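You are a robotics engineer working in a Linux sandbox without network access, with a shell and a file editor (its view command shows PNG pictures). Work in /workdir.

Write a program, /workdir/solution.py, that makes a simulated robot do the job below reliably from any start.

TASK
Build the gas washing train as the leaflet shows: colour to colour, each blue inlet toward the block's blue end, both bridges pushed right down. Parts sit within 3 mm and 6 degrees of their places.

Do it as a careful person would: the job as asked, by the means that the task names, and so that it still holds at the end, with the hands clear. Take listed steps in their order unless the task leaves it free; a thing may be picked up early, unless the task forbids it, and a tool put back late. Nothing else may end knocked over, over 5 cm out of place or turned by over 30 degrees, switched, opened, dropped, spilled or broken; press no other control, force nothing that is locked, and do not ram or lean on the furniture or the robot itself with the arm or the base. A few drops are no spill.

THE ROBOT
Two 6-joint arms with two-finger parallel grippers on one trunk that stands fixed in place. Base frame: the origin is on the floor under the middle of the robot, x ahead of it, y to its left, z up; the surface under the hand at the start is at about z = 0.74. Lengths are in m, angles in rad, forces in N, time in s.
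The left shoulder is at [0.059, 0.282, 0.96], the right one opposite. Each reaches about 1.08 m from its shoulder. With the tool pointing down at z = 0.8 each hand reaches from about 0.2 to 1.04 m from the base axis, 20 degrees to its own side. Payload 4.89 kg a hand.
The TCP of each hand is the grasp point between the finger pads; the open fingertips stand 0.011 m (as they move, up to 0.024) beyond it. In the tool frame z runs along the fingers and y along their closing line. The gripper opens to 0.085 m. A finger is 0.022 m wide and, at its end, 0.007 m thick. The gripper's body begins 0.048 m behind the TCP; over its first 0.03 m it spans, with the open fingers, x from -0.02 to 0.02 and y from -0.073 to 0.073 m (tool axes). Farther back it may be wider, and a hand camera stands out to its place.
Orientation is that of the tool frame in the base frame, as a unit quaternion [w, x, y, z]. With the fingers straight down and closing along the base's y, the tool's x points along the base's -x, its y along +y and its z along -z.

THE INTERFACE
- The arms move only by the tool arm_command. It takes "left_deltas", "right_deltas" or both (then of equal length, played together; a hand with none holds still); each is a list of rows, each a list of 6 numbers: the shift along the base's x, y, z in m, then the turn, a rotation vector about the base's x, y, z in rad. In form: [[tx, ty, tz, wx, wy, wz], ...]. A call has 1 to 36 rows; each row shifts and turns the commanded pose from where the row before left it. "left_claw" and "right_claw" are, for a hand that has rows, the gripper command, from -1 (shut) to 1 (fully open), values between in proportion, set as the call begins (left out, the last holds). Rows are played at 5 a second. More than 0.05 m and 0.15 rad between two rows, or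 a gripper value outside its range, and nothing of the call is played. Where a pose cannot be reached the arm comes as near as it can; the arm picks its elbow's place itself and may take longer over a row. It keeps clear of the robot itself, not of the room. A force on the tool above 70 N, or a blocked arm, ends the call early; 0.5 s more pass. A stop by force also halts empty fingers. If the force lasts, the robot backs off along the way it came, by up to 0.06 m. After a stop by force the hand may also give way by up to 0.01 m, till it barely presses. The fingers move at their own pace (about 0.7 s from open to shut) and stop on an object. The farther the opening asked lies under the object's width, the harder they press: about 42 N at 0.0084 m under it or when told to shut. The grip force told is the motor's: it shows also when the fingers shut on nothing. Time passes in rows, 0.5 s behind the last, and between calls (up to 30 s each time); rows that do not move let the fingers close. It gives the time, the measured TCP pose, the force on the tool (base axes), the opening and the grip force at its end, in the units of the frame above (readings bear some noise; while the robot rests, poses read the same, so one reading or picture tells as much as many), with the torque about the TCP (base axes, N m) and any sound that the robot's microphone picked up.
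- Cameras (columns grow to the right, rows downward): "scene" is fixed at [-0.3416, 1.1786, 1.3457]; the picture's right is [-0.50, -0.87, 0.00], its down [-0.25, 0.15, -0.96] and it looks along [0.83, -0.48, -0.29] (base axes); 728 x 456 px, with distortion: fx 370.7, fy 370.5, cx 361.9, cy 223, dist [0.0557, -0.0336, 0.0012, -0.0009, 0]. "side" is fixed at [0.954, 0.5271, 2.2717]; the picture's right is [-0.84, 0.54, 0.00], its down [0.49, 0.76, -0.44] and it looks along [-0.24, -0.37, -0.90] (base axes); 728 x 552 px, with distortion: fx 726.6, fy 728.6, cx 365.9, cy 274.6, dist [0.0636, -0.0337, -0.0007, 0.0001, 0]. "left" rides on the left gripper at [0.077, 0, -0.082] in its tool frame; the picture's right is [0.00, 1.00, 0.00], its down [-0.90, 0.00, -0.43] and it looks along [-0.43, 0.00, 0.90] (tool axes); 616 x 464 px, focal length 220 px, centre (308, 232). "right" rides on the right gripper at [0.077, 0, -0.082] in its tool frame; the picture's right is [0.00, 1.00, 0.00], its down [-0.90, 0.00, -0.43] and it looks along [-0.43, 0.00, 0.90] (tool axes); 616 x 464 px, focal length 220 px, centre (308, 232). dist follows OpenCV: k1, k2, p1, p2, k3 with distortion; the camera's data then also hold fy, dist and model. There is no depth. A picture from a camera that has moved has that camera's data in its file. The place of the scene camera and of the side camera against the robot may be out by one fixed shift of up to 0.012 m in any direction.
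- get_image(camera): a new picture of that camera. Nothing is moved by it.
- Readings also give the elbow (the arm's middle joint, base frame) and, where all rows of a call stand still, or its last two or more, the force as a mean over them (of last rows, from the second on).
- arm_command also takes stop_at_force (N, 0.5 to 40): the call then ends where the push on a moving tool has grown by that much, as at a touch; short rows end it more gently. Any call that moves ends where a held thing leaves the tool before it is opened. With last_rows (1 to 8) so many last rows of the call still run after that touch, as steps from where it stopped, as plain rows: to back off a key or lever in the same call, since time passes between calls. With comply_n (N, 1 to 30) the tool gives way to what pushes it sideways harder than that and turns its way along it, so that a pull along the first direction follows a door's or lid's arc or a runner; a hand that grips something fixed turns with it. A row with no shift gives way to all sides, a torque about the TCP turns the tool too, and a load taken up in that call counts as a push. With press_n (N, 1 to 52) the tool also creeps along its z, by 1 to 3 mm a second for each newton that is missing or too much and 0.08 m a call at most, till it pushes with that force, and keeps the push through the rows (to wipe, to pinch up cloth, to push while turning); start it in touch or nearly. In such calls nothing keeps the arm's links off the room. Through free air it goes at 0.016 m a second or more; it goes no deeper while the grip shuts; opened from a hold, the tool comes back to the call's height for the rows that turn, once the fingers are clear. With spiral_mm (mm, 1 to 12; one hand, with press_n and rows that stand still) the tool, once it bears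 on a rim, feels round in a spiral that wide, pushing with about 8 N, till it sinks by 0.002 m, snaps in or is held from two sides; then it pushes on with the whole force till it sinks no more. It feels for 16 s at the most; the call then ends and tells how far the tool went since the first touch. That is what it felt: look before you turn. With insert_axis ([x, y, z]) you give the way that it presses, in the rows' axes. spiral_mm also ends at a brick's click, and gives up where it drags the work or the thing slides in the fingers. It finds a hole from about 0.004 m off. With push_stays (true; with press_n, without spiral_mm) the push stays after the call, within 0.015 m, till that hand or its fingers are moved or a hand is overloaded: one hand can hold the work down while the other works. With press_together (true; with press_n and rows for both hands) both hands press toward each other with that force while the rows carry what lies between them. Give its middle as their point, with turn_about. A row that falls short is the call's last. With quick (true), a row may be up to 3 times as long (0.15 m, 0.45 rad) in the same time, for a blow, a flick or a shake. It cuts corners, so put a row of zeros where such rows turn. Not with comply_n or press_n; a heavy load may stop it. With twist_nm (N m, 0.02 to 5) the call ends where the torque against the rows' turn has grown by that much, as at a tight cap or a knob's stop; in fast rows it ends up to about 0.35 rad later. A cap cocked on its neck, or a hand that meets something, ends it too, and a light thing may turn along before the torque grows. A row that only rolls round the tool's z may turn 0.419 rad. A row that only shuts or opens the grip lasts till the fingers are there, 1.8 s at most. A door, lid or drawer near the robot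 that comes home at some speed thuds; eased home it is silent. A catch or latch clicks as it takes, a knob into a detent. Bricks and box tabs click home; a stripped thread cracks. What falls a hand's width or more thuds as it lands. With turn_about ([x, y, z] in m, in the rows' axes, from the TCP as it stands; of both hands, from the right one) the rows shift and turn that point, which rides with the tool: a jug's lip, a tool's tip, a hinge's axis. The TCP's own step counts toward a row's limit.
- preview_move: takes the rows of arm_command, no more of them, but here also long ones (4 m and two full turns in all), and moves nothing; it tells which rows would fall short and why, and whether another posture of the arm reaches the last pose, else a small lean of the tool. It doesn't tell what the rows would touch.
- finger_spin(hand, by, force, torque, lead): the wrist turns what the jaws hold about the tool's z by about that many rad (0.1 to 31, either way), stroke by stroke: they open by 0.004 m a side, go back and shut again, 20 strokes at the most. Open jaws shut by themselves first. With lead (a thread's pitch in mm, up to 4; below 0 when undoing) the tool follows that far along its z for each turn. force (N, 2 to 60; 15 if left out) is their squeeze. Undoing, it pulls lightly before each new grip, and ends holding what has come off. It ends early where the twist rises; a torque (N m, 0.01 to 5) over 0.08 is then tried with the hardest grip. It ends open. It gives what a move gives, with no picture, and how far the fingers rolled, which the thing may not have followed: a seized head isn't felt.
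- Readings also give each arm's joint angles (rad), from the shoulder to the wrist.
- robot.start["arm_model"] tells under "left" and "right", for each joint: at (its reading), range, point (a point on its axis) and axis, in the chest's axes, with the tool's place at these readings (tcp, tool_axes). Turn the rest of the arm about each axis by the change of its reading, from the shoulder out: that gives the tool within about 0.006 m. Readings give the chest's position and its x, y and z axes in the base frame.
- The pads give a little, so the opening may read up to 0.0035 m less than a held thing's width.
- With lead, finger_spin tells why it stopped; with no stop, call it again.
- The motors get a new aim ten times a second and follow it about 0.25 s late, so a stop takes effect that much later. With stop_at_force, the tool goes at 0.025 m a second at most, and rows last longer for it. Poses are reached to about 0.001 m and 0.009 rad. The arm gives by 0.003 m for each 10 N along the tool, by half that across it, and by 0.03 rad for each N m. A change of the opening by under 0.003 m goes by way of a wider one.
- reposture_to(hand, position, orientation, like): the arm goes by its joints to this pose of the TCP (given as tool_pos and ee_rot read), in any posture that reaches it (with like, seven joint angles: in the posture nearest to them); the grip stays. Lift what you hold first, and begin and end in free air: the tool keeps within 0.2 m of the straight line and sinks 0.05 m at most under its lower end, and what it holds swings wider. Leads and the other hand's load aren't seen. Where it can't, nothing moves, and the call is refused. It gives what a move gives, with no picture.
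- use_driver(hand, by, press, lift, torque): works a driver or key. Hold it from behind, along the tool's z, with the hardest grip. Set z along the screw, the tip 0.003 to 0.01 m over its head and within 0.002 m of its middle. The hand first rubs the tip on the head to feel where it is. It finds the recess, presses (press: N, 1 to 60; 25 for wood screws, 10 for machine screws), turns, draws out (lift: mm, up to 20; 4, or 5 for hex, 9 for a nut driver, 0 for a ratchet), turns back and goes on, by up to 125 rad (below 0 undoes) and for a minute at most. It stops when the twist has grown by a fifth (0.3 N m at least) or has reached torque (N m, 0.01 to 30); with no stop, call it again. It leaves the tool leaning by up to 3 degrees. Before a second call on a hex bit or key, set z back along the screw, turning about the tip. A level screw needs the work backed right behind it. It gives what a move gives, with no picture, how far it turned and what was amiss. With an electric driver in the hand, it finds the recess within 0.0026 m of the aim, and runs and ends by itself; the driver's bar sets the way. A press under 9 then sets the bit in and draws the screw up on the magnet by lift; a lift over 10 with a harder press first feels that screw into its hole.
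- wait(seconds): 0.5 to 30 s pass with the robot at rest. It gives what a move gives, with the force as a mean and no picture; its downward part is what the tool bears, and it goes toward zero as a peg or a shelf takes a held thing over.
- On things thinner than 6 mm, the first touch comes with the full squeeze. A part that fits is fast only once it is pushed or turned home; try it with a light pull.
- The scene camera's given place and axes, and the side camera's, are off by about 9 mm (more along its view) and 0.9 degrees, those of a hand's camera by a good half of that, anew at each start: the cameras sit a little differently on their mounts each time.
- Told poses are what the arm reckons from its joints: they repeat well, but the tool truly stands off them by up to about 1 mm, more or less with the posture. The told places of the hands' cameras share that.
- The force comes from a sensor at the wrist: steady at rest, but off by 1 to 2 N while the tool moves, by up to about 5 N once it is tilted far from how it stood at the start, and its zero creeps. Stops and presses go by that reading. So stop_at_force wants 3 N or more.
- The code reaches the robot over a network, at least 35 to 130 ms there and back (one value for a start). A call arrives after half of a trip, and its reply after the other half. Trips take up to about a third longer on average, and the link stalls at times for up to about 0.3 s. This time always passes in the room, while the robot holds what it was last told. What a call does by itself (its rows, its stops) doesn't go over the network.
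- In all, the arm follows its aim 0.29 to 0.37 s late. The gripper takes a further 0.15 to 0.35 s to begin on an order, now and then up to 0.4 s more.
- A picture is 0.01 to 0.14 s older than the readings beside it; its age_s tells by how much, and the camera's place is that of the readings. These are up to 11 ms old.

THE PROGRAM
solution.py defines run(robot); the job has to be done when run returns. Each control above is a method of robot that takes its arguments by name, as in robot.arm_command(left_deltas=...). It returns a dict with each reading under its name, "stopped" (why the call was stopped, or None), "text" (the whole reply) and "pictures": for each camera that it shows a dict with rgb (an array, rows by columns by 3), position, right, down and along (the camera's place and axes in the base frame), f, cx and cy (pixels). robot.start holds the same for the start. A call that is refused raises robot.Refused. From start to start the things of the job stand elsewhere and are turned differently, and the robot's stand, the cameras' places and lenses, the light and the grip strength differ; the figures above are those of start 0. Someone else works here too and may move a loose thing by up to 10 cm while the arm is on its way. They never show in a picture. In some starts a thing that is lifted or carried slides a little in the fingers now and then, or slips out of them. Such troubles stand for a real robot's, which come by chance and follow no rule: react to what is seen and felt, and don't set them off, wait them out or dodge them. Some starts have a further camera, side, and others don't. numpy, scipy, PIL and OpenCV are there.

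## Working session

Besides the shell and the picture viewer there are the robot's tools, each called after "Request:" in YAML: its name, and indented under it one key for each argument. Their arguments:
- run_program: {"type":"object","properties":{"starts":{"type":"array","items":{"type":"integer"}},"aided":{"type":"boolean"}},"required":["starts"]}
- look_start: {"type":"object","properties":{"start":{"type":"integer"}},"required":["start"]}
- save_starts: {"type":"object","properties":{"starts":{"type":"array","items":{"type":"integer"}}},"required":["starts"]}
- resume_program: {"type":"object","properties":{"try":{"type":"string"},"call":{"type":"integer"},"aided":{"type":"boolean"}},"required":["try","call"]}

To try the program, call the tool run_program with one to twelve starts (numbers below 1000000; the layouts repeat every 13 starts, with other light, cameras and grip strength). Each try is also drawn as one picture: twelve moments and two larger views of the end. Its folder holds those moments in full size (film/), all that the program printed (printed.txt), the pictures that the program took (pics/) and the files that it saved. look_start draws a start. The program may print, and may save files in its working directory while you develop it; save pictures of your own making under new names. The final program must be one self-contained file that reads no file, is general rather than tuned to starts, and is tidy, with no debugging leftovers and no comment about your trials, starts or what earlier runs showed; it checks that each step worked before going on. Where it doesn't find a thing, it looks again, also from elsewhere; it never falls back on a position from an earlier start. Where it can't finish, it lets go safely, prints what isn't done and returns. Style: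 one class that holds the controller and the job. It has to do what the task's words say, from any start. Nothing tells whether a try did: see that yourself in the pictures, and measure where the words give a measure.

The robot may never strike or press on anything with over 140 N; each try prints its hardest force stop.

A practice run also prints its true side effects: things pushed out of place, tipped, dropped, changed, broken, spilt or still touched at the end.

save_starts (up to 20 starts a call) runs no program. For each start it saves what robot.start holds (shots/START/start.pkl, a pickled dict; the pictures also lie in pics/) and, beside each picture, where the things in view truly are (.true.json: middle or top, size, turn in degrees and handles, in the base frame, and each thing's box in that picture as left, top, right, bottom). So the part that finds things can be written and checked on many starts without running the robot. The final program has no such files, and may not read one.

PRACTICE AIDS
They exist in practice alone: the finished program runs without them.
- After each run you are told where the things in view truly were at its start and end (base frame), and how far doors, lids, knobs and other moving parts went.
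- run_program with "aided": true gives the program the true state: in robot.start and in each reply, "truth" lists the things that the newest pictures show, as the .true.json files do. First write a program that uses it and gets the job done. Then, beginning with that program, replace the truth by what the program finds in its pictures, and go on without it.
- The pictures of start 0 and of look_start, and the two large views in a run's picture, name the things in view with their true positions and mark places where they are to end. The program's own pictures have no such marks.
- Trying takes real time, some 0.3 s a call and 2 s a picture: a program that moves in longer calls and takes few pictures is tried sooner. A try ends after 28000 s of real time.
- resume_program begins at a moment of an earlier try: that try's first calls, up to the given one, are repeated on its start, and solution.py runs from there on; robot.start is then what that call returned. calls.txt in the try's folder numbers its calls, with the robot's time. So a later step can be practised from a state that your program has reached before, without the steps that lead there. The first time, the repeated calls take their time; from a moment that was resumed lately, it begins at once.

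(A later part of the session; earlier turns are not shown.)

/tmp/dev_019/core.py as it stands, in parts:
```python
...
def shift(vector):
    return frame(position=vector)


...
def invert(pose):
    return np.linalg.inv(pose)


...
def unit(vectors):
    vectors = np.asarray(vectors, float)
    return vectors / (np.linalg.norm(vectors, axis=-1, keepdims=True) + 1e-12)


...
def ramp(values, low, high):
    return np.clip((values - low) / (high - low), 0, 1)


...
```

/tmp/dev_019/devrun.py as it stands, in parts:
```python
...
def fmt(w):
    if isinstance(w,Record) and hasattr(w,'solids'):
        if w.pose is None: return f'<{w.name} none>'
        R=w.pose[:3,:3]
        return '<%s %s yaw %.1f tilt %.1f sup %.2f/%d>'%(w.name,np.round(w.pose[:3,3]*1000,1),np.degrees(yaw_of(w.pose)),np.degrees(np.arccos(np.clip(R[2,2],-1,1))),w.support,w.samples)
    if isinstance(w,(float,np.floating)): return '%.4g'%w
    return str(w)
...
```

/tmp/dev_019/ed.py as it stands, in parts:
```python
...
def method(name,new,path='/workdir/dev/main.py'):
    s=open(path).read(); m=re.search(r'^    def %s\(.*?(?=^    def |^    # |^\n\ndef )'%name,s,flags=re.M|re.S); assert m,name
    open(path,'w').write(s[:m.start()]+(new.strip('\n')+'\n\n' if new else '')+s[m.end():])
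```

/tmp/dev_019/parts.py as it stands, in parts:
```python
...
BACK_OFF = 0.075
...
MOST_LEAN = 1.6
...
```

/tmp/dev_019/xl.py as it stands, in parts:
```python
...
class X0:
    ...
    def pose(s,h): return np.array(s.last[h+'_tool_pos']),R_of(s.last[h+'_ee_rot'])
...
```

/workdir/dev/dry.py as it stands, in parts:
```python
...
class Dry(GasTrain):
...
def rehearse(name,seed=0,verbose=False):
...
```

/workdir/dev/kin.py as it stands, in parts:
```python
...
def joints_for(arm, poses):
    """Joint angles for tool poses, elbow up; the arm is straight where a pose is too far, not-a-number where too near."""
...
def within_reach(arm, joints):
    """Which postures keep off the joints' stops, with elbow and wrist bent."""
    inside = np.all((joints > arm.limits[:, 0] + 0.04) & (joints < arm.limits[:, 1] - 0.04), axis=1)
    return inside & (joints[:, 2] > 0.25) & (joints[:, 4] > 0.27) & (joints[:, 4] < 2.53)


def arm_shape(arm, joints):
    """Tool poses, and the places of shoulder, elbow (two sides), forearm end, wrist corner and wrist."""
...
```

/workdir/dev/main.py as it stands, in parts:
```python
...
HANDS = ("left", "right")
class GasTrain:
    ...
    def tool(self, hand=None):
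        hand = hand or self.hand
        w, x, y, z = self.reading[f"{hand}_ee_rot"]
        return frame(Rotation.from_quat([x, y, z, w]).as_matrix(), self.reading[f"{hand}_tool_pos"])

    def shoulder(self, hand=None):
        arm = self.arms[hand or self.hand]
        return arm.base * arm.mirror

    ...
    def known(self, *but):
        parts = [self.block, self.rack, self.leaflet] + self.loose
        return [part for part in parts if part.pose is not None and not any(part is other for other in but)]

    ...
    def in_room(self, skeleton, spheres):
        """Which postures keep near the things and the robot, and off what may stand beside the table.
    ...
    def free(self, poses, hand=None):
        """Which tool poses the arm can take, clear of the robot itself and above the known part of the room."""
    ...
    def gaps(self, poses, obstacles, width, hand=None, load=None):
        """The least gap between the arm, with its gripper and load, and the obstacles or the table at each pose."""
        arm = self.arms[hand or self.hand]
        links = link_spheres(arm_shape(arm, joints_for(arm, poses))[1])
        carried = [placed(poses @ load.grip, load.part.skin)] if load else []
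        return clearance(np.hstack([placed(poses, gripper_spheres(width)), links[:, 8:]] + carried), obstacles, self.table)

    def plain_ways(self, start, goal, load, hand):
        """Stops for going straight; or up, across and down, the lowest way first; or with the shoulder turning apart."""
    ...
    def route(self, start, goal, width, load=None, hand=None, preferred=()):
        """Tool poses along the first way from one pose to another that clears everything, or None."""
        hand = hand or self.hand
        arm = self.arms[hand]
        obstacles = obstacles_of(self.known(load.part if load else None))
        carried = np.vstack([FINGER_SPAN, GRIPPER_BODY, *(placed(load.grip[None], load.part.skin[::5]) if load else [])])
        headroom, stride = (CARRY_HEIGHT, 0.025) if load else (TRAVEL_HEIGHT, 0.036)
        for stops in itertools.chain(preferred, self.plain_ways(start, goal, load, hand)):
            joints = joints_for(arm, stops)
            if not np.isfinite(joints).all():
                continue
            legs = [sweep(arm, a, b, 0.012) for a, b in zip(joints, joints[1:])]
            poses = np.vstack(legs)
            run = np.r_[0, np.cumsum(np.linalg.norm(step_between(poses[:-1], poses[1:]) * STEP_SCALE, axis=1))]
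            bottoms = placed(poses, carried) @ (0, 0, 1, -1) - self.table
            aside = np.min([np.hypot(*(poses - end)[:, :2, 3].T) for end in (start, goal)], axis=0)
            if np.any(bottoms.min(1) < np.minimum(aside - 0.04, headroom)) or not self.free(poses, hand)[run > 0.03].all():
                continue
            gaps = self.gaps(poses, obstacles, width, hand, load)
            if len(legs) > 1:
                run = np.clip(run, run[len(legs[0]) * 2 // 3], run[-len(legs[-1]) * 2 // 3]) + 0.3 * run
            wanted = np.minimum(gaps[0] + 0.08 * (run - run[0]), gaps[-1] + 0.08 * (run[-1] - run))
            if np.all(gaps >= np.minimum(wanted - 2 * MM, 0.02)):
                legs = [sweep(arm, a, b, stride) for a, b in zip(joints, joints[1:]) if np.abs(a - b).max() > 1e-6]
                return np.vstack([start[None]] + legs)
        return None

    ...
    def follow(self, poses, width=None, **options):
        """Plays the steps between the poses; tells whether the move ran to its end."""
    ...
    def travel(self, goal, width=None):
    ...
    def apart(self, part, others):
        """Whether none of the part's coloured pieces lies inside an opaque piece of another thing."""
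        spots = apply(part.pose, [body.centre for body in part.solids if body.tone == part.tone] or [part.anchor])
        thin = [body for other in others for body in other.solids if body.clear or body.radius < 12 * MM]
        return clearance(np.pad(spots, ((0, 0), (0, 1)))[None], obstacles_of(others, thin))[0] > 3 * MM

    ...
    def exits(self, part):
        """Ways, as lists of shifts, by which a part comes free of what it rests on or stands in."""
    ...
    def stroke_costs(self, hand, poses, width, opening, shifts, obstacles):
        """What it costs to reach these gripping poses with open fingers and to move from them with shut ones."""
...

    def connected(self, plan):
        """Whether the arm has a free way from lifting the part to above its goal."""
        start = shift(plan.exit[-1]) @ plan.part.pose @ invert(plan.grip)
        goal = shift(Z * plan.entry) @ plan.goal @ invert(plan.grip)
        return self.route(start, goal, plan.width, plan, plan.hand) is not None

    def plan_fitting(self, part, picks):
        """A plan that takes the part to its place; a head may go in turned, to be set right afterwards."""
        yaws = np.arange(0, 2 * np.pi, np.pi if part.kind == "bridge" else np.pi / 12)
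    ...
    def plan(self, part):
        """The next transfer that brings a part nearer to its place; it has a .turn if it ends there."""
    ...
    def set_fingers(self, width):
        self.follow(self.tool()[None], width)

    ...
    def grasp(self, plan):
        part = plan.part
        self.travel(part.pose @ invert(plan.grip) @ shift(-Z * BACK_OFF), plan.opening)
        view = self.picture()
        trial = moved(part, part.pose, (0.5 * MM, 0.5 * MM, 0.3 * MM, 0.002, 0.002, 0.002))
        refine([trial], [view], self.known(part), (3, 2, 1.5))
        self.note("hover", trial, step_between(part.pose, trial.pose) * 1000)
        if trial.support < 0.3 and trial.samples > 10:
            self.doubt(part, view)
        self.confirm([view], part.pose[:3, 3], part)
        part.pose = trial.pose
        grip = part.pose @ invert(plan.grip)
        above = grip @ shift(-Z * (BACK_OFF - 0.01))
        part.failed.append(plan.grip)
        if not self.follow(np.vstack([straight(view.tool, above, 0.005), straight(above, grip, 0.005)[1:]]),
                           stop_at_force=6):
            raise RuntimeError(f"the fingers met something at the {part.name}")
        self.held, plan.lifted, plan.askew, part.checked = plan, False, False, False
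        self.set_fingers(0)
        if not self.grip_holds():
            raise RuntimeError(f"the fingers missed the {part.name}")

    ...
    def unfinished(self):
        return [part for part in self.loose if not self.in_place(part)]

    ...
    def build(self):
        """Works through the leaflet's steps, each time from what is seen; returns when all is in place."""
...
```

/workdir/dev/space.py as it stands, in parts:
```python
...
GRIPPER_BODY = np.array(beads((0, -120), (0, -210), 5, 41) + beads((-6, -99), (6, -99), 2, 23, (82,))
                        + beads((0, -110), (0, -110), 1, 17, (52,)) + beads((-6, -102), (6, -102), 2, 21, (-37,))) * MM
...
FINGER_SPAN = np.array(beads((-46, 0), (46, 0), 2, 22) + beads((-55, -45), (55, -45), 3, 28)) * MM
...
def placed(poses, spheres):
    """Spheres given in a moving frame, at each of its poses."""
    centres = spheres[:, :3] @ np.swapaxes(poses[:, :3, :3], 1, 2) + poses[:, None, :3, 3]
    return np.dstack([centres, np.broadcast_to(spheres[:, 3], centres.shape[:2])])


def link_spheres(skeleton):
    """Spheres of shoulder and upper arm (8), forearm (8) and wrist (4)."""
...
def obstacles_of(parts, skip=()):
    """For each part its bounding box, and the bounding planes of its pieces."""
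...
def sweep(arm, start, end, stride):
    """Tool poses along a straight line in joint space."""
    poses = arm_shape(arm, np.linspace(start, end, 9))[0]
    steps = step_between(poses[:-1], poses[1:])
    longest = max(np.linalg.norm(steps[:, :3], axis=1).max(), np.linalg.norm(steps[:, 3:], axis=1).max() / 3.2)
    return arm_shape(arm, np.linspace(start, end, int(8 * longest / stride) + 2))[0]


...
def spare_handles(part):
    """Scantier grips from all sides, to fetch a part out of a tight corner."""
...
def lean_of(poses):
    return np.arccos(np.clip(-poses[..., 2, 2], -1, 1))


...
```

```bash
cd /workdir; cat dry/a.txt dry/b.txt | wc -l; cat dry/a.txt dry/b.txt | grep -E "FAIL|\[|Error" | cut -c1-260; cat >> dev/t47.py <<'E'
# which test fails along the ways
def why(j,poses):
    hand=j.hand; arm=j.arms[hand]; J=joints_for(arm,poses); sk=arm_shape(arm,J)[1]
    sp=np.hstack([link_spheres(sk)[:,8:],placed(poses,GRIPPER_BODY),placed(poses,FINGER_SPAN)])
    r=j.in_room(sk,sp); w=within_reach(arm,J); f=j.free(poses)
    return ''.join('.' if c else 'W' if not b else 'R' if not a else 'o' for a,b,c in zip(r,w,f))[::2]
for stops in list(j.plain_ways(start,goal,load,j.hand))[-4:]+list(j.plain_ways(start,goal,load,j.hand))[:36:6]:
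    J=joints_for(arm,stops); print('|'.join(why(j,sweep(arm,a,b,.012)) for a,b in zip(J,J[1:])))
E
python3 dev/t47.py 24 | tail -10
```

```text
141
116 s0 stand 3 FAIL red bottle 1s  ['no free way for the arm', 'no free way for the arm', 'no free way for the arm', 'no free way for the arm', 'no free way for the arm']
136 s0 stand 12 FAIL red head 7s rbo:r0.6 ybo:r0.5 gbo:r0.6 rhe:r2.5 rhe:r2.5 rhe:r2.5 rhe:r2.5 rhe:r2.5 ['no free way for the arm', 'no free way for the arm', 'no free way for the arm', 'no free way for the arm', 'no free way for the arm']
196 s0 stand 3 FAIL red bottle 1s  ['no free way for the arm', 'no free way for the arm', 'no free way for the arm', 'no free way for the arm', 'no free way for the arm']
210 s0 stand 3 FAIL red bottle 1s  ['no free way for the arm', 'no free way for the arm', 'no free way for the arm', 'no free way for the arm', 'no free way for the arm']
105 s0 stand 3 FAIL red bottle 1s  ['no free way for the arm', 'no free way for the arm', 'no free way for the arm', 'no free way for the arm', 'no free way for the arm']
121 s0 stand 3 FAIL red bottle 1s  ['no free way for the arm', 'no free way for the arm', 'no free way for the arm', 'no free way for the arm', 'no free way for the arm']
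167 s0 stand 9 FAIL yellow bottle 53s rbo:r0.5 yhe~r3.2 rhe~r5.6 ['the yellow bottle cannot be gripped', 'the yellow bottle cannot be gripped', 'the yellow bottle cannot be gripped', 'the yellow bottle cannot be gripped', 'the yellow bottle cannot be gripped']
201 s0 stand 3 FAIL red bottle 1s  ['no free way for the arm', 'no free way for the arm', 'no free way for the arm', 'no free way for the arm', 'no free way for the arm']
...WW|WWWWW............................|.............|.
...WW|WWWWWWWWWWWWWWWWWWWWWWWWWWWWWWWWWWWW|WWWWWRRRRRRRRRRRRRRRRRRRRRRR.....|.
....WWWWW|WWWWW...........................|.............|.
....WWWWW|WWWWWWWWWWWWWWWWWWWWWWWWWWWWWWWWWWW|WWWWWRRRRRRRRRRRRRRRRRRRRR......|.
...........RRRRRRRRRRRRRRRRRRRRRRRR.............
....|.............RRRRRRRRRRRRRRR....................|...
..WW|WWWWWW......RRRRRRRRRRRRRRRRRRRRRRRR......|....
........|................................................ooo|oo.....
.....WWWW|WWWWWW.....RRRRRRRRRRRRRRRRRR.............|.
......WWWWWWW|WWWWWW.......RRRRRRRRRR....................|...
```

```bash
cd /workdir; python3 - <<'E'
import sys
sys.path.insert(0,'/workdir/dev'); from ed import *
method('plain_ways','''    def plain_ways(self, start, goal, load, hand):
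        """Stops for going straight; or up, across and down, the lowest way first; or with the shoulder turning apart."""
        def raised(rise, inward):
            ends = np.array([start, goal])
            toward = (self.shoulder(hand) - ends[:, :3, 3]) * (1, 1, 0)
            ends[:, :3, 3] += unit(toward) * np.minimum(inward, ramp(np.linalg.norm(toward, axis=1, keepdims=True), 0.35, 0.6))
            ends[:, 2, 3] = np.maximum(ends[:, 2, 3], ends[:, 2, 3].min() + rise)
            return ends

        yield np.array([start, goal])
        ways = itertools.product((0.025, 0.05, 0.075, 0.1, 0.125, 0.16, 0.21, 0.28, 0.36), (0, 0.05, 0.12, -0.08))
        for way in sorted(ways, key=lambda way: way[0] + abs(way[1]) * (2 if load else 0.5)):
            yield np.array([start, *raised(*way), goal])
        for rise, inward, order in itertools.product((0.1, 0.2), (0, 0.12), (1, -1)):
            first, last = raised(rise, inward)
            turning, rest = joints_for(self.arms[hand], np.array([first, last]))[::order]
            yield np.array([start, first, arm_shape(self.arms[hand], np.r_[turning[0], rest[1:]])[0], last, goal])
''')
E
for n in 116 136; do python3 dev/t47.py $n | cut -c1-400 | sed -n '2p;4,6p;9,10p'; done
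```

```text
left held False start [ 651.2  319.  1049.4] [-0.06, 0.24, 1.54, 1.78, 1.57, -0.06] lean 0.00 goal [ 360.   420.  1160.1] [-0.46, -0.53, 1.91, 1.38, 1.57, -0.46] lean 0.00 [False  True]
RRRRRRRRRR|RR.............|......|.....
RRRRRRRRRR|RRRRRRRRRRR|RRRRRRRRR......|.....
RRRRRR.....|.........|......|.....
RRR.|..............|.
RRRRRR|RRRRRRRRRRR.....|....
right held False start [ 764.4137 -349.2853  928.1626] [-0.1, 0.52, 1.52, 2.19, 1.56, -0.09] lean 0.15 goal [ 837.3053 -394.3363  840.1543] [-0.28, 0.84, 1.19, 1.91, 1.11, -1.97] lean 0.48 [ True  True]
......|..........................|.......|..........
......|.......|..........................|..........
........|..........................|.......|...........
...|........................|....
.....|.................RRRRRRR|RRRR..
```

```bash
cd /workdir; python3 dev/t47.py 136 | cut -c1-400 | sed -n '3p'; cp v/a.png v/b.png; python3 dev/t46.py 167 -v | cut -c1-200; python3 -c "
import cv2,numpy as np
cv2.imwrite('v/a.png',np.hstack([cv2.imread('v/b.png')[:,:700],cv2.imread('v/a.png')[:,:700]]))"
```

```text
F g30/-0@39/47 | F g30/4@45/55 | F g30/-12@55/60 | F g30/-8@57/62 | x42-63 g30/16@67/68 | F g30/-16@67/72 | F g30/-14@69/74 | F g30/-13@70/75 | F g30/11@75/79 | x46-81 g30/16@85/86 | F g30/4@83/92 | x65-98 g30/16@104/105 | F g30/-2@100/108 | F g30/-14@87/92 | F g30/11@91/95
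PLAN <red bottle [ 615.1 -375.8  739.9] yaw 127.5 tilt 0.0 sup 0.00/0> right 0.5236 0.5285 lean 0 3.65e-08
DELIVER 0.7854 [ 609.5876 -193.0529  749.    ] lean 3.65e-08
PLAN <yellow head [868.7 -23.1 767.6] yaw 107.0 tilt 72.2 sup 0.00/0> right None 3.15 lean 0.4434 0.3494
DELIVER None [ 762.3682 -231.9869  759.5283] lean 0.3494
PLAN <red head [848.8  30.8 840.3] yaw -89.9 tilt 0.2 sup 0.00/0> right None 5.572 lean 0.7834 1.108
DELIVER None [ 584.2722 -366.5556  759.7125] lean 1.108
Looking again: the yellow bottle cannot be gripped.
SETBACK the yellow bottle cannot be gripped
167 s0 stand 9 FAIL yellow bottle 34s rbo:r0.5 yhe~r3.2 rhe~r5.6 ['the yellow bottle cannot be gripped']
  tool [ 685.9022 -288.8984  808.3956] lean 1.11 [0.18, 1.19, 0.68, 0.84, 2.08, -2.38] free [ True]
```

View /workdir/v/a.png

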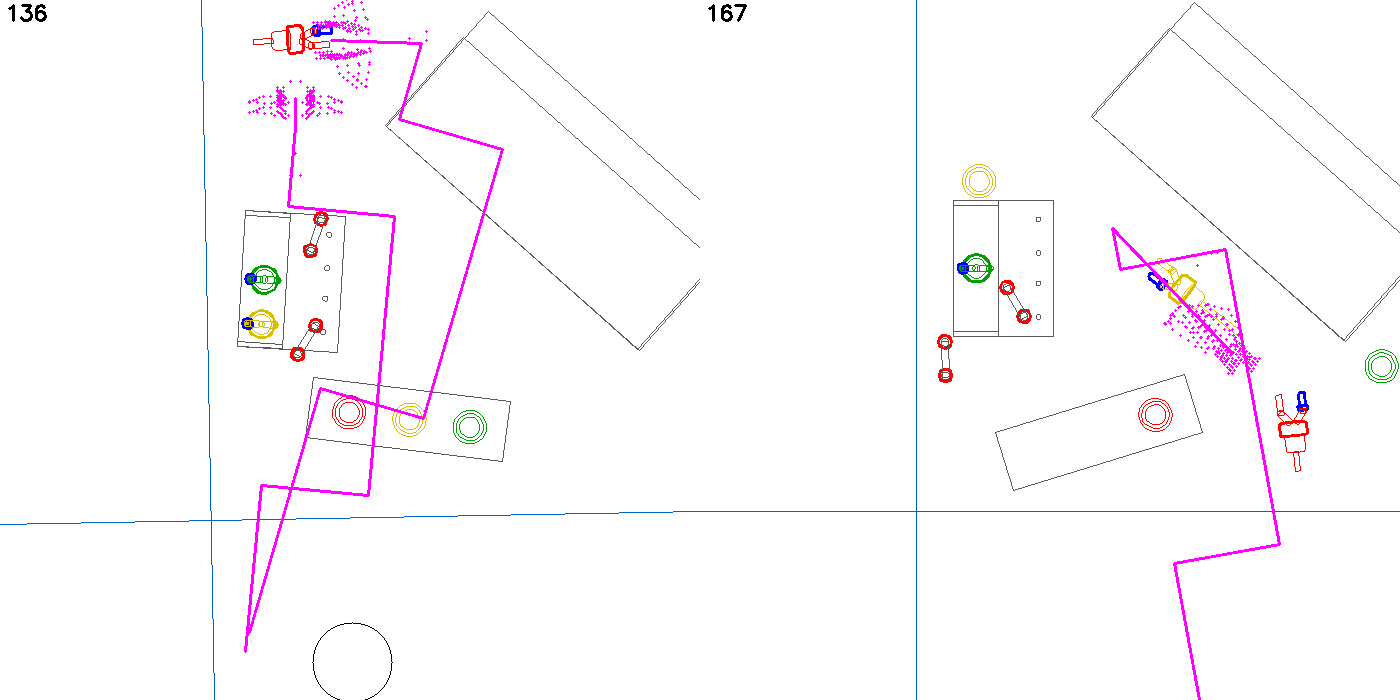

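```bash
cd /workdir; cat > dev/t48.py <<'E'
import sys; sys.path.insert(0,'dev')
from dry import *
main.PATIENCE=0; Dry.work=lambda s:s.build()
name,_,seed=sys.argv[1].partition(':'); j=rehearse(name,int(seed or 0)); p=j.unfinished()[0]; print(fmt(p))
ex=j.exits(p); print([(np.round(w.shifts[-1]*1000).tolist(),round(w.cost,1)) for w in ex])
obst=obstacles_of(j.known(p))
for h in HANDS:
    for g in p.handles+spare_handles(p):
        P=p.pose@g.poses; ok=lean_of(P)<MOST_LEAN; J=joints_for(j.arms[h],P); r=ok&within_reach(j.arms[h],J); f=ok&j.free(P,h)
        gp=f.copy(); gp[f]=j.gaps(P[f],obst,g.width+.008,h)>.001
        c=j.stroke_costs(h,P,g.width,g.width+.008,ex[0].shifts,obst)
        print(h,'w%.0f'%(g.width*1000),len(P),'lean',ok.sum(),'reach',r.sum(),'free',f.sum(),'gaps',gp.sum(),'stroke',np.isfinite(c).sum(),'fits',(np.isfinite(c)&g.fits).sum())
E
python3 dev/t48.py 167 | cut -c1-200;  cat dry/a.txt dry/b.txt | wc -l; cat dry/a.txt dry/b.txt | grep -E "FAIL|\[|Error" | grep -v "stand 3 FAIL red bottle" | cut -c1-200
```

```text
167 s0 stand 9 FAIL yellow bottle 38s rbo:r0.5 yhe~r3.2 rhe~r5.6 ['the yellow bottle cannot be gripped']
<yellow bottle [901.7  27.2 740. ] yaw -108.2 tilt 0.0 sup 0.00/0>
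[([0.0, 0.0, 116.0], np.float64(0.3)), ([-0.0, -0.0, 115.0], np.float64(0.3)), ([25.0, 0.0, 21.0], np.float64(0.9)), ([18.0, 18.0, 21.0], np.float64(0.9))]
left w42 504 lean 504 reach 158 free 136 gaps 0 stroke 0 fits 0
left w42 1920 lean 768 reach 250 free 186 gaps 0 stroke 0 fits 0
left w42 1936 lean 784 reach 251 free 187 gaps 0 stroke 0 fits 0
left w42 2304 lean 1152 reach 382 free 318 gaps 6 stroke 0 fits 0
right w42 504 lean 504 reach 134 free 134 gaps 0 stroke 0 fits 0
right w42 1920 lean 768 reach 230 free 230 gaps 0 stroke 0 fits 0
right w42 1936 lean 784 reach 241 free 241 gaps 0 stroke 0 fits 0
right w42 2304 lean 1152 reach 317 free 317 gaps 0 stroke 0 fits 0
165
136 s0 stand 12 FAIL red head 7s rbo:r0.6 ybo:r0.5 gbo:r0.6 rhe:r2.5 rhe:r2.5 rhe:r2.5 rhe:r2.5 rhe:r2.5 ['no free way for the arm', 'no free way for the arm', 'no free way for the arm', 'no free way 
167 s0 stand 9 FAIL yellow bottle 53s rbo:r0.5 yhe~r3.2 rhe~r5.6 ['the yellow bottle cannot be gripped', 'the yellow bottle cannot be gripped', 'the yellow bottle cannot be gripped', 'the yellow bottl
245 s0 stand 12 ok 44s rbo:r0.5 ybo:r0.5 gbo:r0.6 rhe:r1.3 yhe:r3.0 ghe:r5.6 bbr:r0.8 bbr:l1.6 ['no free way for the arm']
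```

```bash
cd /workdir; cat >> dev/t48.py <<'E'
for h in HANDS:
    g=p.handles[0]; P=p.pose@g.poses; P=P[j.free(P,h)]
    G=np.array([j.gaps(P,[o],g.width+.008,h) for o in obst]); best=np.argsort(-G.min(0))[:4]
    for b in best: print(h,'lean %.2f'%lean_of(P[b]),'y',P[b][:3,1]*1.0,np.round(P[b][:3,3]*1000),[(q.name,round(x*1000)) for q,x in zip(j.known(p),G[:,b]) if x<.02])
print([fmt(q) for q in j.known()][:3])
E
python3 dev/t48.py 167 | tail -9| cut -c1-250
```

```text
left lean 0.21 y [-0.1 -1.  -0. ] [899.  28. 819.] [('rack', -1)]
left lean 0.21 y [-0.1 -1.  -0. ] [899.  28. 813.] [('rack', -4)]
left lean 0.42 y [-0.1 -1.  -0. ] [896.  28. 818.] [('rack', -4), ('green head', 5)]
left lean 0.42 y [-0.1 -1.  -0. ] [896.  28. 812.] [('rack', -6), ('green head', 5)]
right lean 0.21 y [-0.1 -1.  -0. ] [899.  28. 819.] [('rack', -1)]
right lean 0.21 y [-0.1 -1.  -0. ] [899.  28. 813.] [('rack', -4)]
right lean 0.42 y [-0.1 -1.  -0. ] [896.  28. 818.] [('rack', -4), ('green head', 5)]
right lean 1.05 y [-1. -0. -0.] [902.  16. 807.] [('rack', -6), ('leaflet', 3)]
['<block [ 587.2 -120.4  740. ] yaw 107.1 tilt 0.0 sup 0.00/0>', '<rack [793.   -3.2 739.6] yaw -90.0 tilt 0.0 sup 0.00/0>', '<leaflet [ 913.6 -334.9  740. ] yaw -131.5 tilt 0.0 sup 0.00/0>']
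```

```bash
cd /workdir; pkill -f dev/dry.py; python3 - <<'E'
import sys
sys.path.insert(0,'/workdir/dev'); from ed import *
method('connected','''    def connected(self, plan):
        """Whether the arm has free ways to the part, unless it holds it already, and from there to above its goal."""
        grip = plan.part.pose @ invert(plan.grip)
        goal = shift(Z * plan.entry) @ plan.goal @ invert(plan.grip)
        if self.route(shift(plan.exit[-1]) @ grip, goal, plan.width, plan, plan.hand) is None:
            return False
        return bool(self.held) or self.route(self.tool(plan.hand), grip @ shift(-Z * BACK_OFF), plan.opening, hand=plan.hand) is not None
''')
sub('main','''        part.failed.append(plan.grip)
        if not self.follow(np.vstack''','''        if not self.follow(np.vstack''')
sub('main','''        part = plan.part
        self.travel(part.pose @ invert(plan.grip) @ shift(-Z * BACK_OFF), plan.opening)
''','''        part = plan.part
        part.failed.append(plan.grip)
        self.travel(part.pose @ invert(plan.grip) @ shift(-Z * BACK_OFF), plan.opening)
''')
sub('main','''        for stops in itertools.chain(preferred, self.plain_ways(start, goal, load, hand)):
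''','''        graces = (0.03,) if self.free(start[None], hand)[0] else (0.03, 0.07, 0.15, 0.3)
        ways = (itertools.chain(preferred, self.plain_ways(start, goal, load, hand)) for _ in graces)
        for grace, stops in ((grace, stops) for grace, group in zip(graces, ways) for stops in group):
''')
sub('main','''self.free(poses, hand)[run > 0.03].all()''','''self.free(poses, hand)[run > grace].all()''')
E
grep -n "def route" -A32 dev/main.py
```

```text
174:    def route(self, start, goal, width, load=None, hand=None, preferred=()):
175-        """Tool poses along the first way from one pose to another that clears everything, or None."""
176-        hand = hand or self.hand
177-        arm = self.arms[hand]
178-        obstacles = obstacles_of(self.known(load.part if load else None))
179-        carried = np.vstack([FINGER_SPAN, GRIPPER_BODY, *(placed(load.grip[None], load.part.skin[::5]) if load else [])])
180-        headroom, stride = (CARRY_HEIGHT, 0.025) if load else (TRAVEL_HEIGHT, 0.036)
181-        graces = (0.03,) if self.free(start[None], hand)[0] else (0.03, 0.07, 0.15, 0.3)
182-        ways = (itertools.chain(preferred, self.plain_ways(start, goal, load, hand)) for _ in graces)
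183-        for grace, stops in ((grace, stops) for grace, group in zip(graces, ways) for stops in group):
184-            joints = joints_for(arm, stops)
185-            if not np.isfinite(joints).all():
186-                continue
187-            legs = [sweep(arm, a, b, 0.012) for a, b in zip(joints, joints[1:])]
188-            poses = np.vstack(legs)
189-            run = np.r_[0, np.cumsum(np.linalg.norm(step_between(poses[:-1], poses[1:]) * STEP_SCALE, axis=1))]
190-            bottoms = placed(poses, carried) @ (0, 0, 1, -1) - self.table
191-            aside = np.min([np.hypot(*(poses - end)[:, :2, 3].T) for end in (start, goal)], axis=0)
192-            if np.any(bottoms.min(1) < np.minimum(aside - 0.04, headroom)) or not self.free(poses, hand)[run > grace].all():
193-                continue
194-            gaps = self.gaps(poses, obstacles, width, hand, load)
195-            if len(legs) > 1:
196-                run = np.clip(run, run[len(legs[0]) * 2 // 3], run[-len(legs[-1]) * 2 // 3]) + 0.3 * run
197-            wanted = np.minimum(gaps[0] + 0.08 * (run - run[0]), gaps[-1] + 0.08 * (run[-1] - run))
198-            if np.all(gaps >= np.minimum(wanted - 2 * MM, 0.02)):
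199-                legs = [sweep(arm, a, b, stride) for a, b in zip(joints, joints[1:]) if np.abs(a - b).max() > 1e-6]
200-                return np.vstack([start[None]] + legs)
201-        return None
202-
203-    # Moves
204-
205-    def follow(self, poses, width=None, **options):
206-        """Plays the steps between the poses; tells whether the move ran to its end."""
```

```bash
cd /workdir; python3 - <<'E'
import sys
sys.path.insert(0,'/workdir/dev'); from ed import *
sub('main','''        ways = (itertools.chain(preferred, self.plain_ways(start, goal, load, hand)) for _ in graces)
        for grace, stops in ((grace, stops) for grace, group in zip(graces, ways) for stops in group):
''','''        for grace, stops in itertools.product(graces, [*preferred, *self.plain_ways(start, goal, load, hand)]):
''')
E
(timeout 570 python3 dev/dry.py 116 136 245 24 62 196 105 121 $(seq 270 2 400) > dry/a.txt 2>&1 &  timeout 570 python3 dev/dry.py $(seq 271 2 400) > dry/b.txt 2>&1; wait); head -8 dry/a.txt | cut -c1-200; cat dry/a.txt dry/b.txt | wc -l; cat dry/a.txt dry/b.txt | grep -E "FAIL|\[|Error" | cut -c1-200
```

```text
116 s0 stand 3 ok 7s rbo:r0.5 ybo:r0.5 gbo:r0.5 rhe:r1.8 yhe:r0.5 ghe:r1.1 bbr:r2.7 bbr:r0.7 
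136 s0 stand 12 ok 10s rbo:r0.6 ybo:r0.5 gbo:r0.6 rhe:r2.6 yhe:r1.4 ghe:r1.1 bbr:r1.1 bbr:r1.2 
245 s0 stand 12 ok 27s rbo:r0.5 ybo:r0.5 gbo:r0.6 rhe:r1.3 yhe:r3.0 ghe:r5.6 bbr:r0.8 bbr:l1.6 
24 s0 stand 4 ok 61s rbo:r0.5 ybo:r0.6 gbo:r0.5 rhe~l5.9 rhe:r2.6 yhe:r1.1 ghe:r5.7 bbr:r1.9 bbr:r0.4 
62 s0 stand 5 ok 62s rbo:r0.6 ybo:r0.5 gbo:r0.6 rhe:l7.3 yhe:r1.2 ghe~r5.5 ghe:r3.2 bbr:r1.9 bbr:r0.4 
196 s0 stand 3 ok 12s rbo:r0.6 ybo:r0.5 gbo:r0.5 rhe:r5.6 yhe:r1.3 ghe:r1.8 bbr:r1.9 bbr:r0.3 
105 s0 stand 3 ok 8s rbo:r0.5 ybo:r0.5 gbo:r0.5 rhe:r1.2 yhe:r1.4 ghe:r1.1 bbr:r0.6 bbr:r2.0 
121 s0 stand 3 ok 9s rbo:r0.5 ybo:r0.5 gbo:r0.5 rhe:r1.0 yhe:r0.5 ghe:r1.3 bbr:r1.1 bbr:r1.9 
50
296 s0 stand 1 ok 30s rbo:r0.5 ybo:r0.6 gbo:r0.5 rhe~r4.6 rhe:r2.7 yhe:r3.9 yhe:r4.6 yhe:r5.4 yhe~r5.5 yhe:r2.8 ghe:r3.1 bbr:r0.6 bbr:r1.2 ['no free way for the arm', 'no free way for the arm', 'no fr
```

```bash
cd /workdir; python3 - <<'E'
import sys
sys.path.insert(0,'/workdir/dev'); from ed import *
sub('main','''        part.failed.append(plan.grip)
        self.travel(part.pose @ invert(plan.grip) @ shift(-Z * BACK_OFF), plan.opening)
''','''        part.failed.append(plan.grip)
        self.set_fingers(plan.opening)
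        self.travel(part.pose @ invert(plan.grip) @ shift(-Z * BACK_OFF))
''')
E
timeout 100 python3 dev/dry.py 296 | cut -c1-200; python3 dev/build.py dev
```

```text
296 s0 stand 1 ok 16s rbo:r0.5 ybo:r0.6 gbo:r0.5 rhe~r4.6 rhe:r2.7 yhe:r3.9 ghe:r3.1 bbr:r0.6 bbr:r1.2 
2002 lines; longest 290
```

Request:
run_program:
  starts: [217,230,221,222,224,232,233,243]
  aided: true

```text
start 217: the program ran to its end; ended at 768 s after 283 calls; force stops 0; side effects: none; picture: runs/023_start217/film.png
truly, at the start (base frame, m): bottle block middle [0.646, -0.121, 0.757], turned -90.0 degrees; red banded gas bottle middle [0.669, -0.422, 0.792], turned 145.0 degrees; red bottle head middle [0.87, 0.089, 0.757], turned 90.0 degrees; yellow banded gas bottle middle [0.555, 0.016, 0.792], turned -138.0 degrees; yellow bottle head middle [0.736, 0.04, 0.823], turned -88.0 degrees; green banded gas bottle middle [0.533, -0.22, 0.792], turned -177.0 degrees; green bottle head middle [0.792, 0.042, 0.823], turned -88.0 degrees; glass bridge middle [0.756, -0.038, 0.781], turned 2.0 degrees; glass bridge middle [0.889, -0.015, 0.77], turned -132.0 degrees; gas train leaflet middle [0.951, -0.315, 0.873], turned -121.0 degrees; head rack middle [0.794, 0.007, 0.79], turned -88.0 degrees
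truly, at the end (base frame, m): bottle block middle [0.646, -0.121, 0.757], turned -90.0 degrees; red banded gas bottle middle [0.648, -0.047, 0.801], turned -157.0 degrees; red bottle head middle [0.648, -0.046, 0.857], turned -91.0 degrees; yellow banded gas bottle middle [0.646, -0.123, 0.801], turned -138.0 degrees; yellow bottle head middle [0.646, -0.122, 0.837], turned -89.0 degrees; green banded gas bottle middle [0.645, -0.199, 0.801], turned 175.0 degrees; green bottle head middle [0.645, -0.198, 0.837], turned -90.0 degrees; glass bridge middle [0.647, -0.084, 0.915], turned -92.0 degrees; glass bridge middle [0.646, -0.16, 0.915], turned -92.0 degrees
Looking again: there is no room to put the red head down.
The gas washing train is built.
real time 1225 s, cpu 139 s

start 230: the program ran to its end; ended at 938 s after 363 calls; force stops 0; side effects: none; picture: runs/023_start230/film.png
truly, at the start (base frame, m): bottle block middle [0.646, -0.121, 0.757], turned -90.0 degrees; red banded gas bottle middle [0.669, -0.422, 0.792], turned 145.0 degrees; red bottle head middle [0.87, 0.089, 0.757], turned 90.0 degrees; yellow banded gas bottle middle [0.555, 0.016, 0.792], turned -138.0 degrees; yellow bottle head middle [0.736, 0.04, 0.823], turned -88.0 degrees; green banded gas bottle middle [0.533, -0.22, 0.792], turned -177.0 degrees; green bottle head middle [0.792, 0.042, 0.823], turned -88.0 degrees; glass bridge middle [0.756, -0.038, 0.781], turned 2.0 degrees; glass bridge middle [0.889, -0.015, 0.77], turned -132.0 degrees; head rack middle [0.794, 0.007, 0.79], turned -88.0 degrees; gas train leaflet middle [0.951, -0.315, 0.873], turned -121.0 degrees
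truly, at the end (base frame, m): bottle block middle [0.646, -0.121, 0.757], turned -90.0 degrees; red banded gas bottle middle [0.648, -0.047, 0.801], turned -155.0 degrees; red bottle head middle [0.648, -0.047, 0.857], turned -91.0 degrees; yellow banded gas bottle middle [0.646, -0.123, 0.801], turned -139.0 degrees; yellow bottle head middle [0.647, -0.123, 0.837], turned -93.0 degrees; green banded gas bottle middle [0.646, -0.2, 0.801], turned 173.0 degrees; green bottle head middle [0.646, -0.199, 0.837], turned -93.0 degrees; glass bridge middle [0.648, -0.086, 0.915], turned -90.0 degrees; glass bridge middle [0.647, -0.161, 0.915], turned -89.0 degrees
Looking again: no free way for the arm.
Looking again: there is no room to put the red head down.
The gas washing train is built.
real time 1503 s, cpu 196 s

start 221: the program ran to its end; ended at 772 s after 319 calls; force stops 0; side effects: none; picture: runs/023_start221/film.png
truly, at the start (base frame, m): bottle block middle [0.598, -0.12, 0.757], turned -45.0 degrees; red banded gas bottle middle [0.841, -0.289, 0.792], turned -5.0 degrees; red bottle head middle [0.666, 0.128, 0.769], turned 60.0 degrees; yellow banded gas bottle middle [0.452, -0.092, 0.792], turned -15.0 degrees; yellow bottle head middle [0.426, -0.04, 0.753], turned 71.0 degrees; green banded gas bottle middle [0.571, -0.224, 0.792], turned -12.0 degrees; green bottle head middle [0.608, 0.206, 0.754], turned -7.0 degrees; glass bridge middle [0.604, 0.088, 0.775], turned -139.0 degrees; glass bridge middle [0.659, 0.261, 0.747], turned -34.0 degrees; right hotplate plug middle [0.628, 0.529, 0.786], turned -45.0 degrees; red wash bottle cap middle [0.729, 0.773, 1.046], turned -87.0 degrees; head rack middle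 [0.597, 0.09, 0.79], turned -42.0 degrees; ethanol wash bottle middle [0.726, 0.741, 0.99], turned -87.0 degrees; gas train leaflet middle [0.921, -0.012, 0.873], turned -78.0 degrees; coil spring middle [0.666, 0.766, 0.915], turned -133.0 degrees
truly, at the end (base frame, m): bottle block middle [0.598, -0.12, 0.757], turned -45.0 degrees; red banded gas bottle middle [0.547, -0.066, 0.801], turned -6.0 degrees; red bottle head middle [0.547, -0.066, 0.857], turned -46.0 degrees; yellow banded gas bottle middle [0.6, -0.122, 0.801], turned -16.0 degrees; yellow bottle head middle [0.6, -0.122, 0.837], turned -46.0 degrees; green banded gas bottle middle [0.653, -0.175, 0.801], turned -21.0 degrees; green bottle head middle [0.653, -0.175, 0.837], turned -45.0 degrees; glass bridge middle [0.574, -0.094, 0.915], turned 133.0 degrees; glass bridge middle [0.626, -0.149, 0.915], turned -45.0 degrees
The gas washing train is built.
real time 1231 s, cpu 87 s

start 222: the program ran to its end; ended at 687 s after 283 calls; force stops 0; side effects: none; picture: runs/023_start222/film.png
truly, at the start (base frame, m): bottle block middle [0.565, -0.203, 0.757], turned -37.0 degrees; red banded gas bottle middle [0.837, -0.357, 0.792], turned -111.0 degrees; red bottle head middle [0.65, -0.021, 0.757], turned -24.0 degrees; yellow banded gas bottle middle [0.468, -0.01, 0.792], turned 98.0 degrees; yellow bottle head middle [0.563, 0.056, 0.823], turned -45.0 degrees; green banded gas bottle middle [0.543, -0.033, 0.792], turned 136.0 degrees; green bottle head middle [0.707, 0.121, 0.763], turned 151.0 degrees; glass bridge middle [0.63, 0.012, 0.781], turned 45.0 degrees; glass bridge middle [0.686, 0.069, 0.781], turned 45.0 degrees; head rack middle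 [0.627, 0.071, 0.79], turned -45.0 degrees; gas train leaflet middle [0.979, -0.044, 0.873], turned -89.0 degrees
truly, at the end (base frame, m): bottle block middle [0.565, -0.203, 0.757], turned -37.0 degrees; red banded gas bottle middle [0.507, -0.158, 0.801], turned -119.0 degrees; red bottle head middle [0.506, -0.158, 0.857], turned -35.0 degrees; yellow banded gas bottle middle [0.567, -0.205, 0.801], turned 91.0 degrees; yellow bottle head middle [0.567, -0.204, 0.837], turned -37.0 degrees; green banded gas bottle middle [0.627, -0.25, 0.801], turned 114.0 degrees; green bottle head middle [0.627, -0.249, 0.837], turned -37.0 degrees; glass bridge middle [0.537, -0.181, 0.915], turned -38.0 degrees; glass bridge middle [0.598, -0.227, 0.915], turned -36.0 degrees
The gas washing train is built.
real time 1071 s, cpu 88 s

start 224: the program ran to its end; ended at 741 s after 284 calls; force stops 0; side effects: none; picture: runs/023_start224/film.png
truly, at the start (base frame, m): bottle block middle [0.582, -0.17, 0.757], turned 155.0 degrees; red banded gas bottle middle [0.796, -0.284, 0.792], turned -167.0 degrees; red bottle head middle [0.653, 0.126, 0.843], turned -45.0 degrees; yellow banded gas bottle middle [0.668, 0.218, 0.792], turned 31.0 degrees; yellow bottle head middle [0.466, 0.019, 0.755], turned -105.0 degrees; green banded gas bottle middle [0.441, -0.033, 0.792], turned -75.0 degrees; green bottle head middle [0.707, 0.205, 0.754], turned 3.0 degrees; glass bridge middle [0.629, 0.01, 0.775], turned 46.0 degrees; glass bridge middle [0.697, 0.059, 0.781], turned 45.0 degrees; right hotplate plug middle [0.663, 0.494, 0.786], turned -45.0 degrees; head rack middle [0.638, 0.062, 0.79], turned -45.0 degrees; ethanol wash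 bottle middle [0.762, 0.705, 0.99], turned -87.0 degrees; red wash bottle cap middle [0.765, 0.737, 1.046], turned -87.0 degrees
truly, at the end (base frame, m): bottle block middle [0.582, -0.17, 0.757], turned 155.0 degrees; red banded gas bottle middle [0.649, -0.201, 0.801], turned -147.0 degrees; red bottle head middle [0.649, -0.201, 0.857], turned 154.0 degrees; yellow banded gas bottle middle [0.58, -0.169, 0.801], turned 21.0 degrees; yellow bottle head middle [0.58, -0.169, 0.837], turned 154.0 degrees; green banded gas bottle middle [0.513, -0.136, 0.801], turned -101.0 degrees; green bottle head middle [0.513, -0.136, 0.837], turned 152.0 degrees; glass bridge middle [0.614, -0.185, 0.915], turned -23.0 degrees; glass bridge middle [0.546, -0.153, 0.915], turned -26.0 degrees
Looking again: there is no room to put the green head down.
The gas washing train is built.
real time 1187 s, cpu 109 s

start 232: the program ran to its end; ended at 653 s after 279 calls; force stops 0; side effects: none; picture: runs/023_start232/film.png
truly, at the start (base frame, m): bottle block middle [0.377, -0.555, 0.757], turned -86.0 degrees; red banded gas bottle middle [0.296, -0.841, 0.792], turned -147.0 degrees; red bottle head middle [0.751, -0.327, 0.756], turned -71.0 degrees; yellow banded gas bottle middle [0.331, -0.358, 0.792], turned 153.0 degrees; yellow bottle head middle [0.291, -0.494, 0.753], turned 118.0 degrees; green banded gas bottle middle [0.28, -0.431, 0.792], turned -56.0 degrees; green bottle head middle [0.426, -0.44, 0.754], turned -142.0 degrees; glass bridge middle [0.509, -0.418, 0.775], turned -145.0 degrees; glass bridge middle [0.593, -0.441, 0.781], turned 4.0 degrees; right hotplate plug middle [0.868, -0.12, 0.786], turned -90.0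 degrees
truly, at the end (base frame, m): bottle block middle [0.377, -0.555, 0.757], turned -86.0 degrees; red banded gas bottle middle [0.37, -0.482, 0.801], turned -67.0 degrees; red bottle head middle [0.37, -0.481, 0.857], turned -85.0 degrees; yellow banded gas bottle middle [0.377, -0.557, 0.801], turned 129.0 degrees; yellow bottle head middle [0.378, -0.557, 0.837], turned -84.0 degrees; green banded gas bottle middle [0.382, -0.633, 0.801], turned -59.0 degrees; green bottle head middle [0.383, -0.633, 0.837], turned -88.0 degrees; glass bridge middle [0.381, -0.595, 0.915], turned -87.0 degrees; glass bridge middle [0.374, -0.52, 0.915], turned -83.0 degrees; head rack middle [0.55, -0.4, 0.79], turned -86.0 degrees
The gas washing train is built.
real time 1063 s, cpu 77 s

start 233: the program ran to its end; ended at 592 s after 241 calls; force stops 0; side effects: none; picture: runs/023_start233/film.png
truly, at the start (base frame, m): bottle block middle [0.394, -0.5, 0.757], turned -85.0 degrees; red banded gas bottle middle [0.299, -0.661, 0.792], turned -98.0 degrees; red bottle head middle [0.293, -0.352, 0.757], turned 162.0 degrees; yellow banded gas bottle middle [0.29, -0.59, 0.792], turned -158.0 degrees; yellow bottle head middle [0.651, -0.368, 0.806], turned 141.0 degrees; green banded gas bottle middle [0.307, -0.301, 0.792], turned -65.0 degrees; green bottle head middle [0.307, -0.387, 0.754], turned -41.0 degrees; glass bridge middle [0.505, -0.401, 0.781], turned 0.0 degrees; glass bridge middle [0.585, -0.401, 0.781], turned 0.0 degrees; gas train leaflet middle [0.681, -0.665, 0.873], turned -121.0 degrees; head rack middle [0.545, -0.358, 0.79], turned -90.0 degrees; right hotplate plug middle [0.868, -0.07, 0.786], turned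 -90.0 degrees
truly, at the end (base frame, m): bottle block middle [0.394, -0.5, 0.757], turned -85.0 degrees; red banded gas bottle middle [0.387, -0.426, 0.801], turned -94.0 degrees; red bottle head middle [0.387, -0.425, 0.857], turned -86.0 degrees; yellow banded gas bottle middle [0.395, -0.503, 0.801], turned -143.0 degrees; yellow bottle head middle [0.395, -0.502, 0.837], turned -86.0 degrees; green banded gas bottle middle [0.4, -0.578, 0.801], turned -140.0 degrees; green bottle head middle [0.4, -0.577, 0.837], turned -87.0 degrees; glass bridge middle [0.391, -0.464, 0.915], turned -83.0 degrees; glass bridge middle [0.398, -0.539, 0.915], turned -85.0 degrees; head rack middle [0.545, -0.358, 0.79], turned -90.0 degrees
The gas washing train is built.
real time 950 s, cpu 73 s

start 243: the program ran to its end; ended at 746 s after 281 calls; force stops 0; side effects: none; picture: runs/023_start243/film.png
truly, at the start (base frame, m): bottle block middle [0.646, -0.121, 0.757], turned -90.0 degrees; red banded gas bottle middle [0.669, -0.422, 0.792], turned 145.0 degrees; red bottle head middle [0.87, 0.089, 0.757], turned 90.0 degrees; yellow banded gas bottle middle [0.555, 0.016, 0.792], turned -138.0 degrees; yellow bottle head middle [0.736, 0.04, 0.823], turned -88.0 degrees; green banded gas bottle middle [0.533, -0.22, 0.792], turned -177.0 degrees; green bottle head middle [0.792, 0.042, 0.823], turned -88.0 degrees; glass bridge middle [0.756, -0.038, 0.781], turned 2.0 degrees; glass bridge middle [0.889, -0.015, 0.77], turned -132.0 degrees; head rack middle [0.794, 0.007, 0.79], turned -88.0 degrees; gas train leaflet middle [0.951, -0.315, 0.873], turned -121.0 degrees
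truly, at the end (base frame, m): bottle block middle [0.646, -0.121, 0.757], turned -90.0 degrees; red banded gas bottle middle [0.648, -0.047, 0.801], turned -164.0 degrees; red bottle head middle [0.648, -0.047, 0.857], turned -92.0 degrees; yellow banded gas bottle middle [0.647, -0.123, 0.801], turned -138.0 degrees; yellow bottle head middle [0.647, -0.122, 0.837], turned -89.0 degrees; green banded gas bottle middle [0.646, -0.199, 0.801], turned -177.0 degrees; green bottle head middle [0.646, -0.198, 0.837], turned -90.0 degrees; glass bridge middle [0.647, -0.085, 0.915], turned -90.0 degrees; glass bridge middle [0.646, -0.161, 0.915], turned -91.0 degrees
Looking again: there is no room to put the red head down.
The gas washing train is built.
real time 1213 s, cpu 150 s
```

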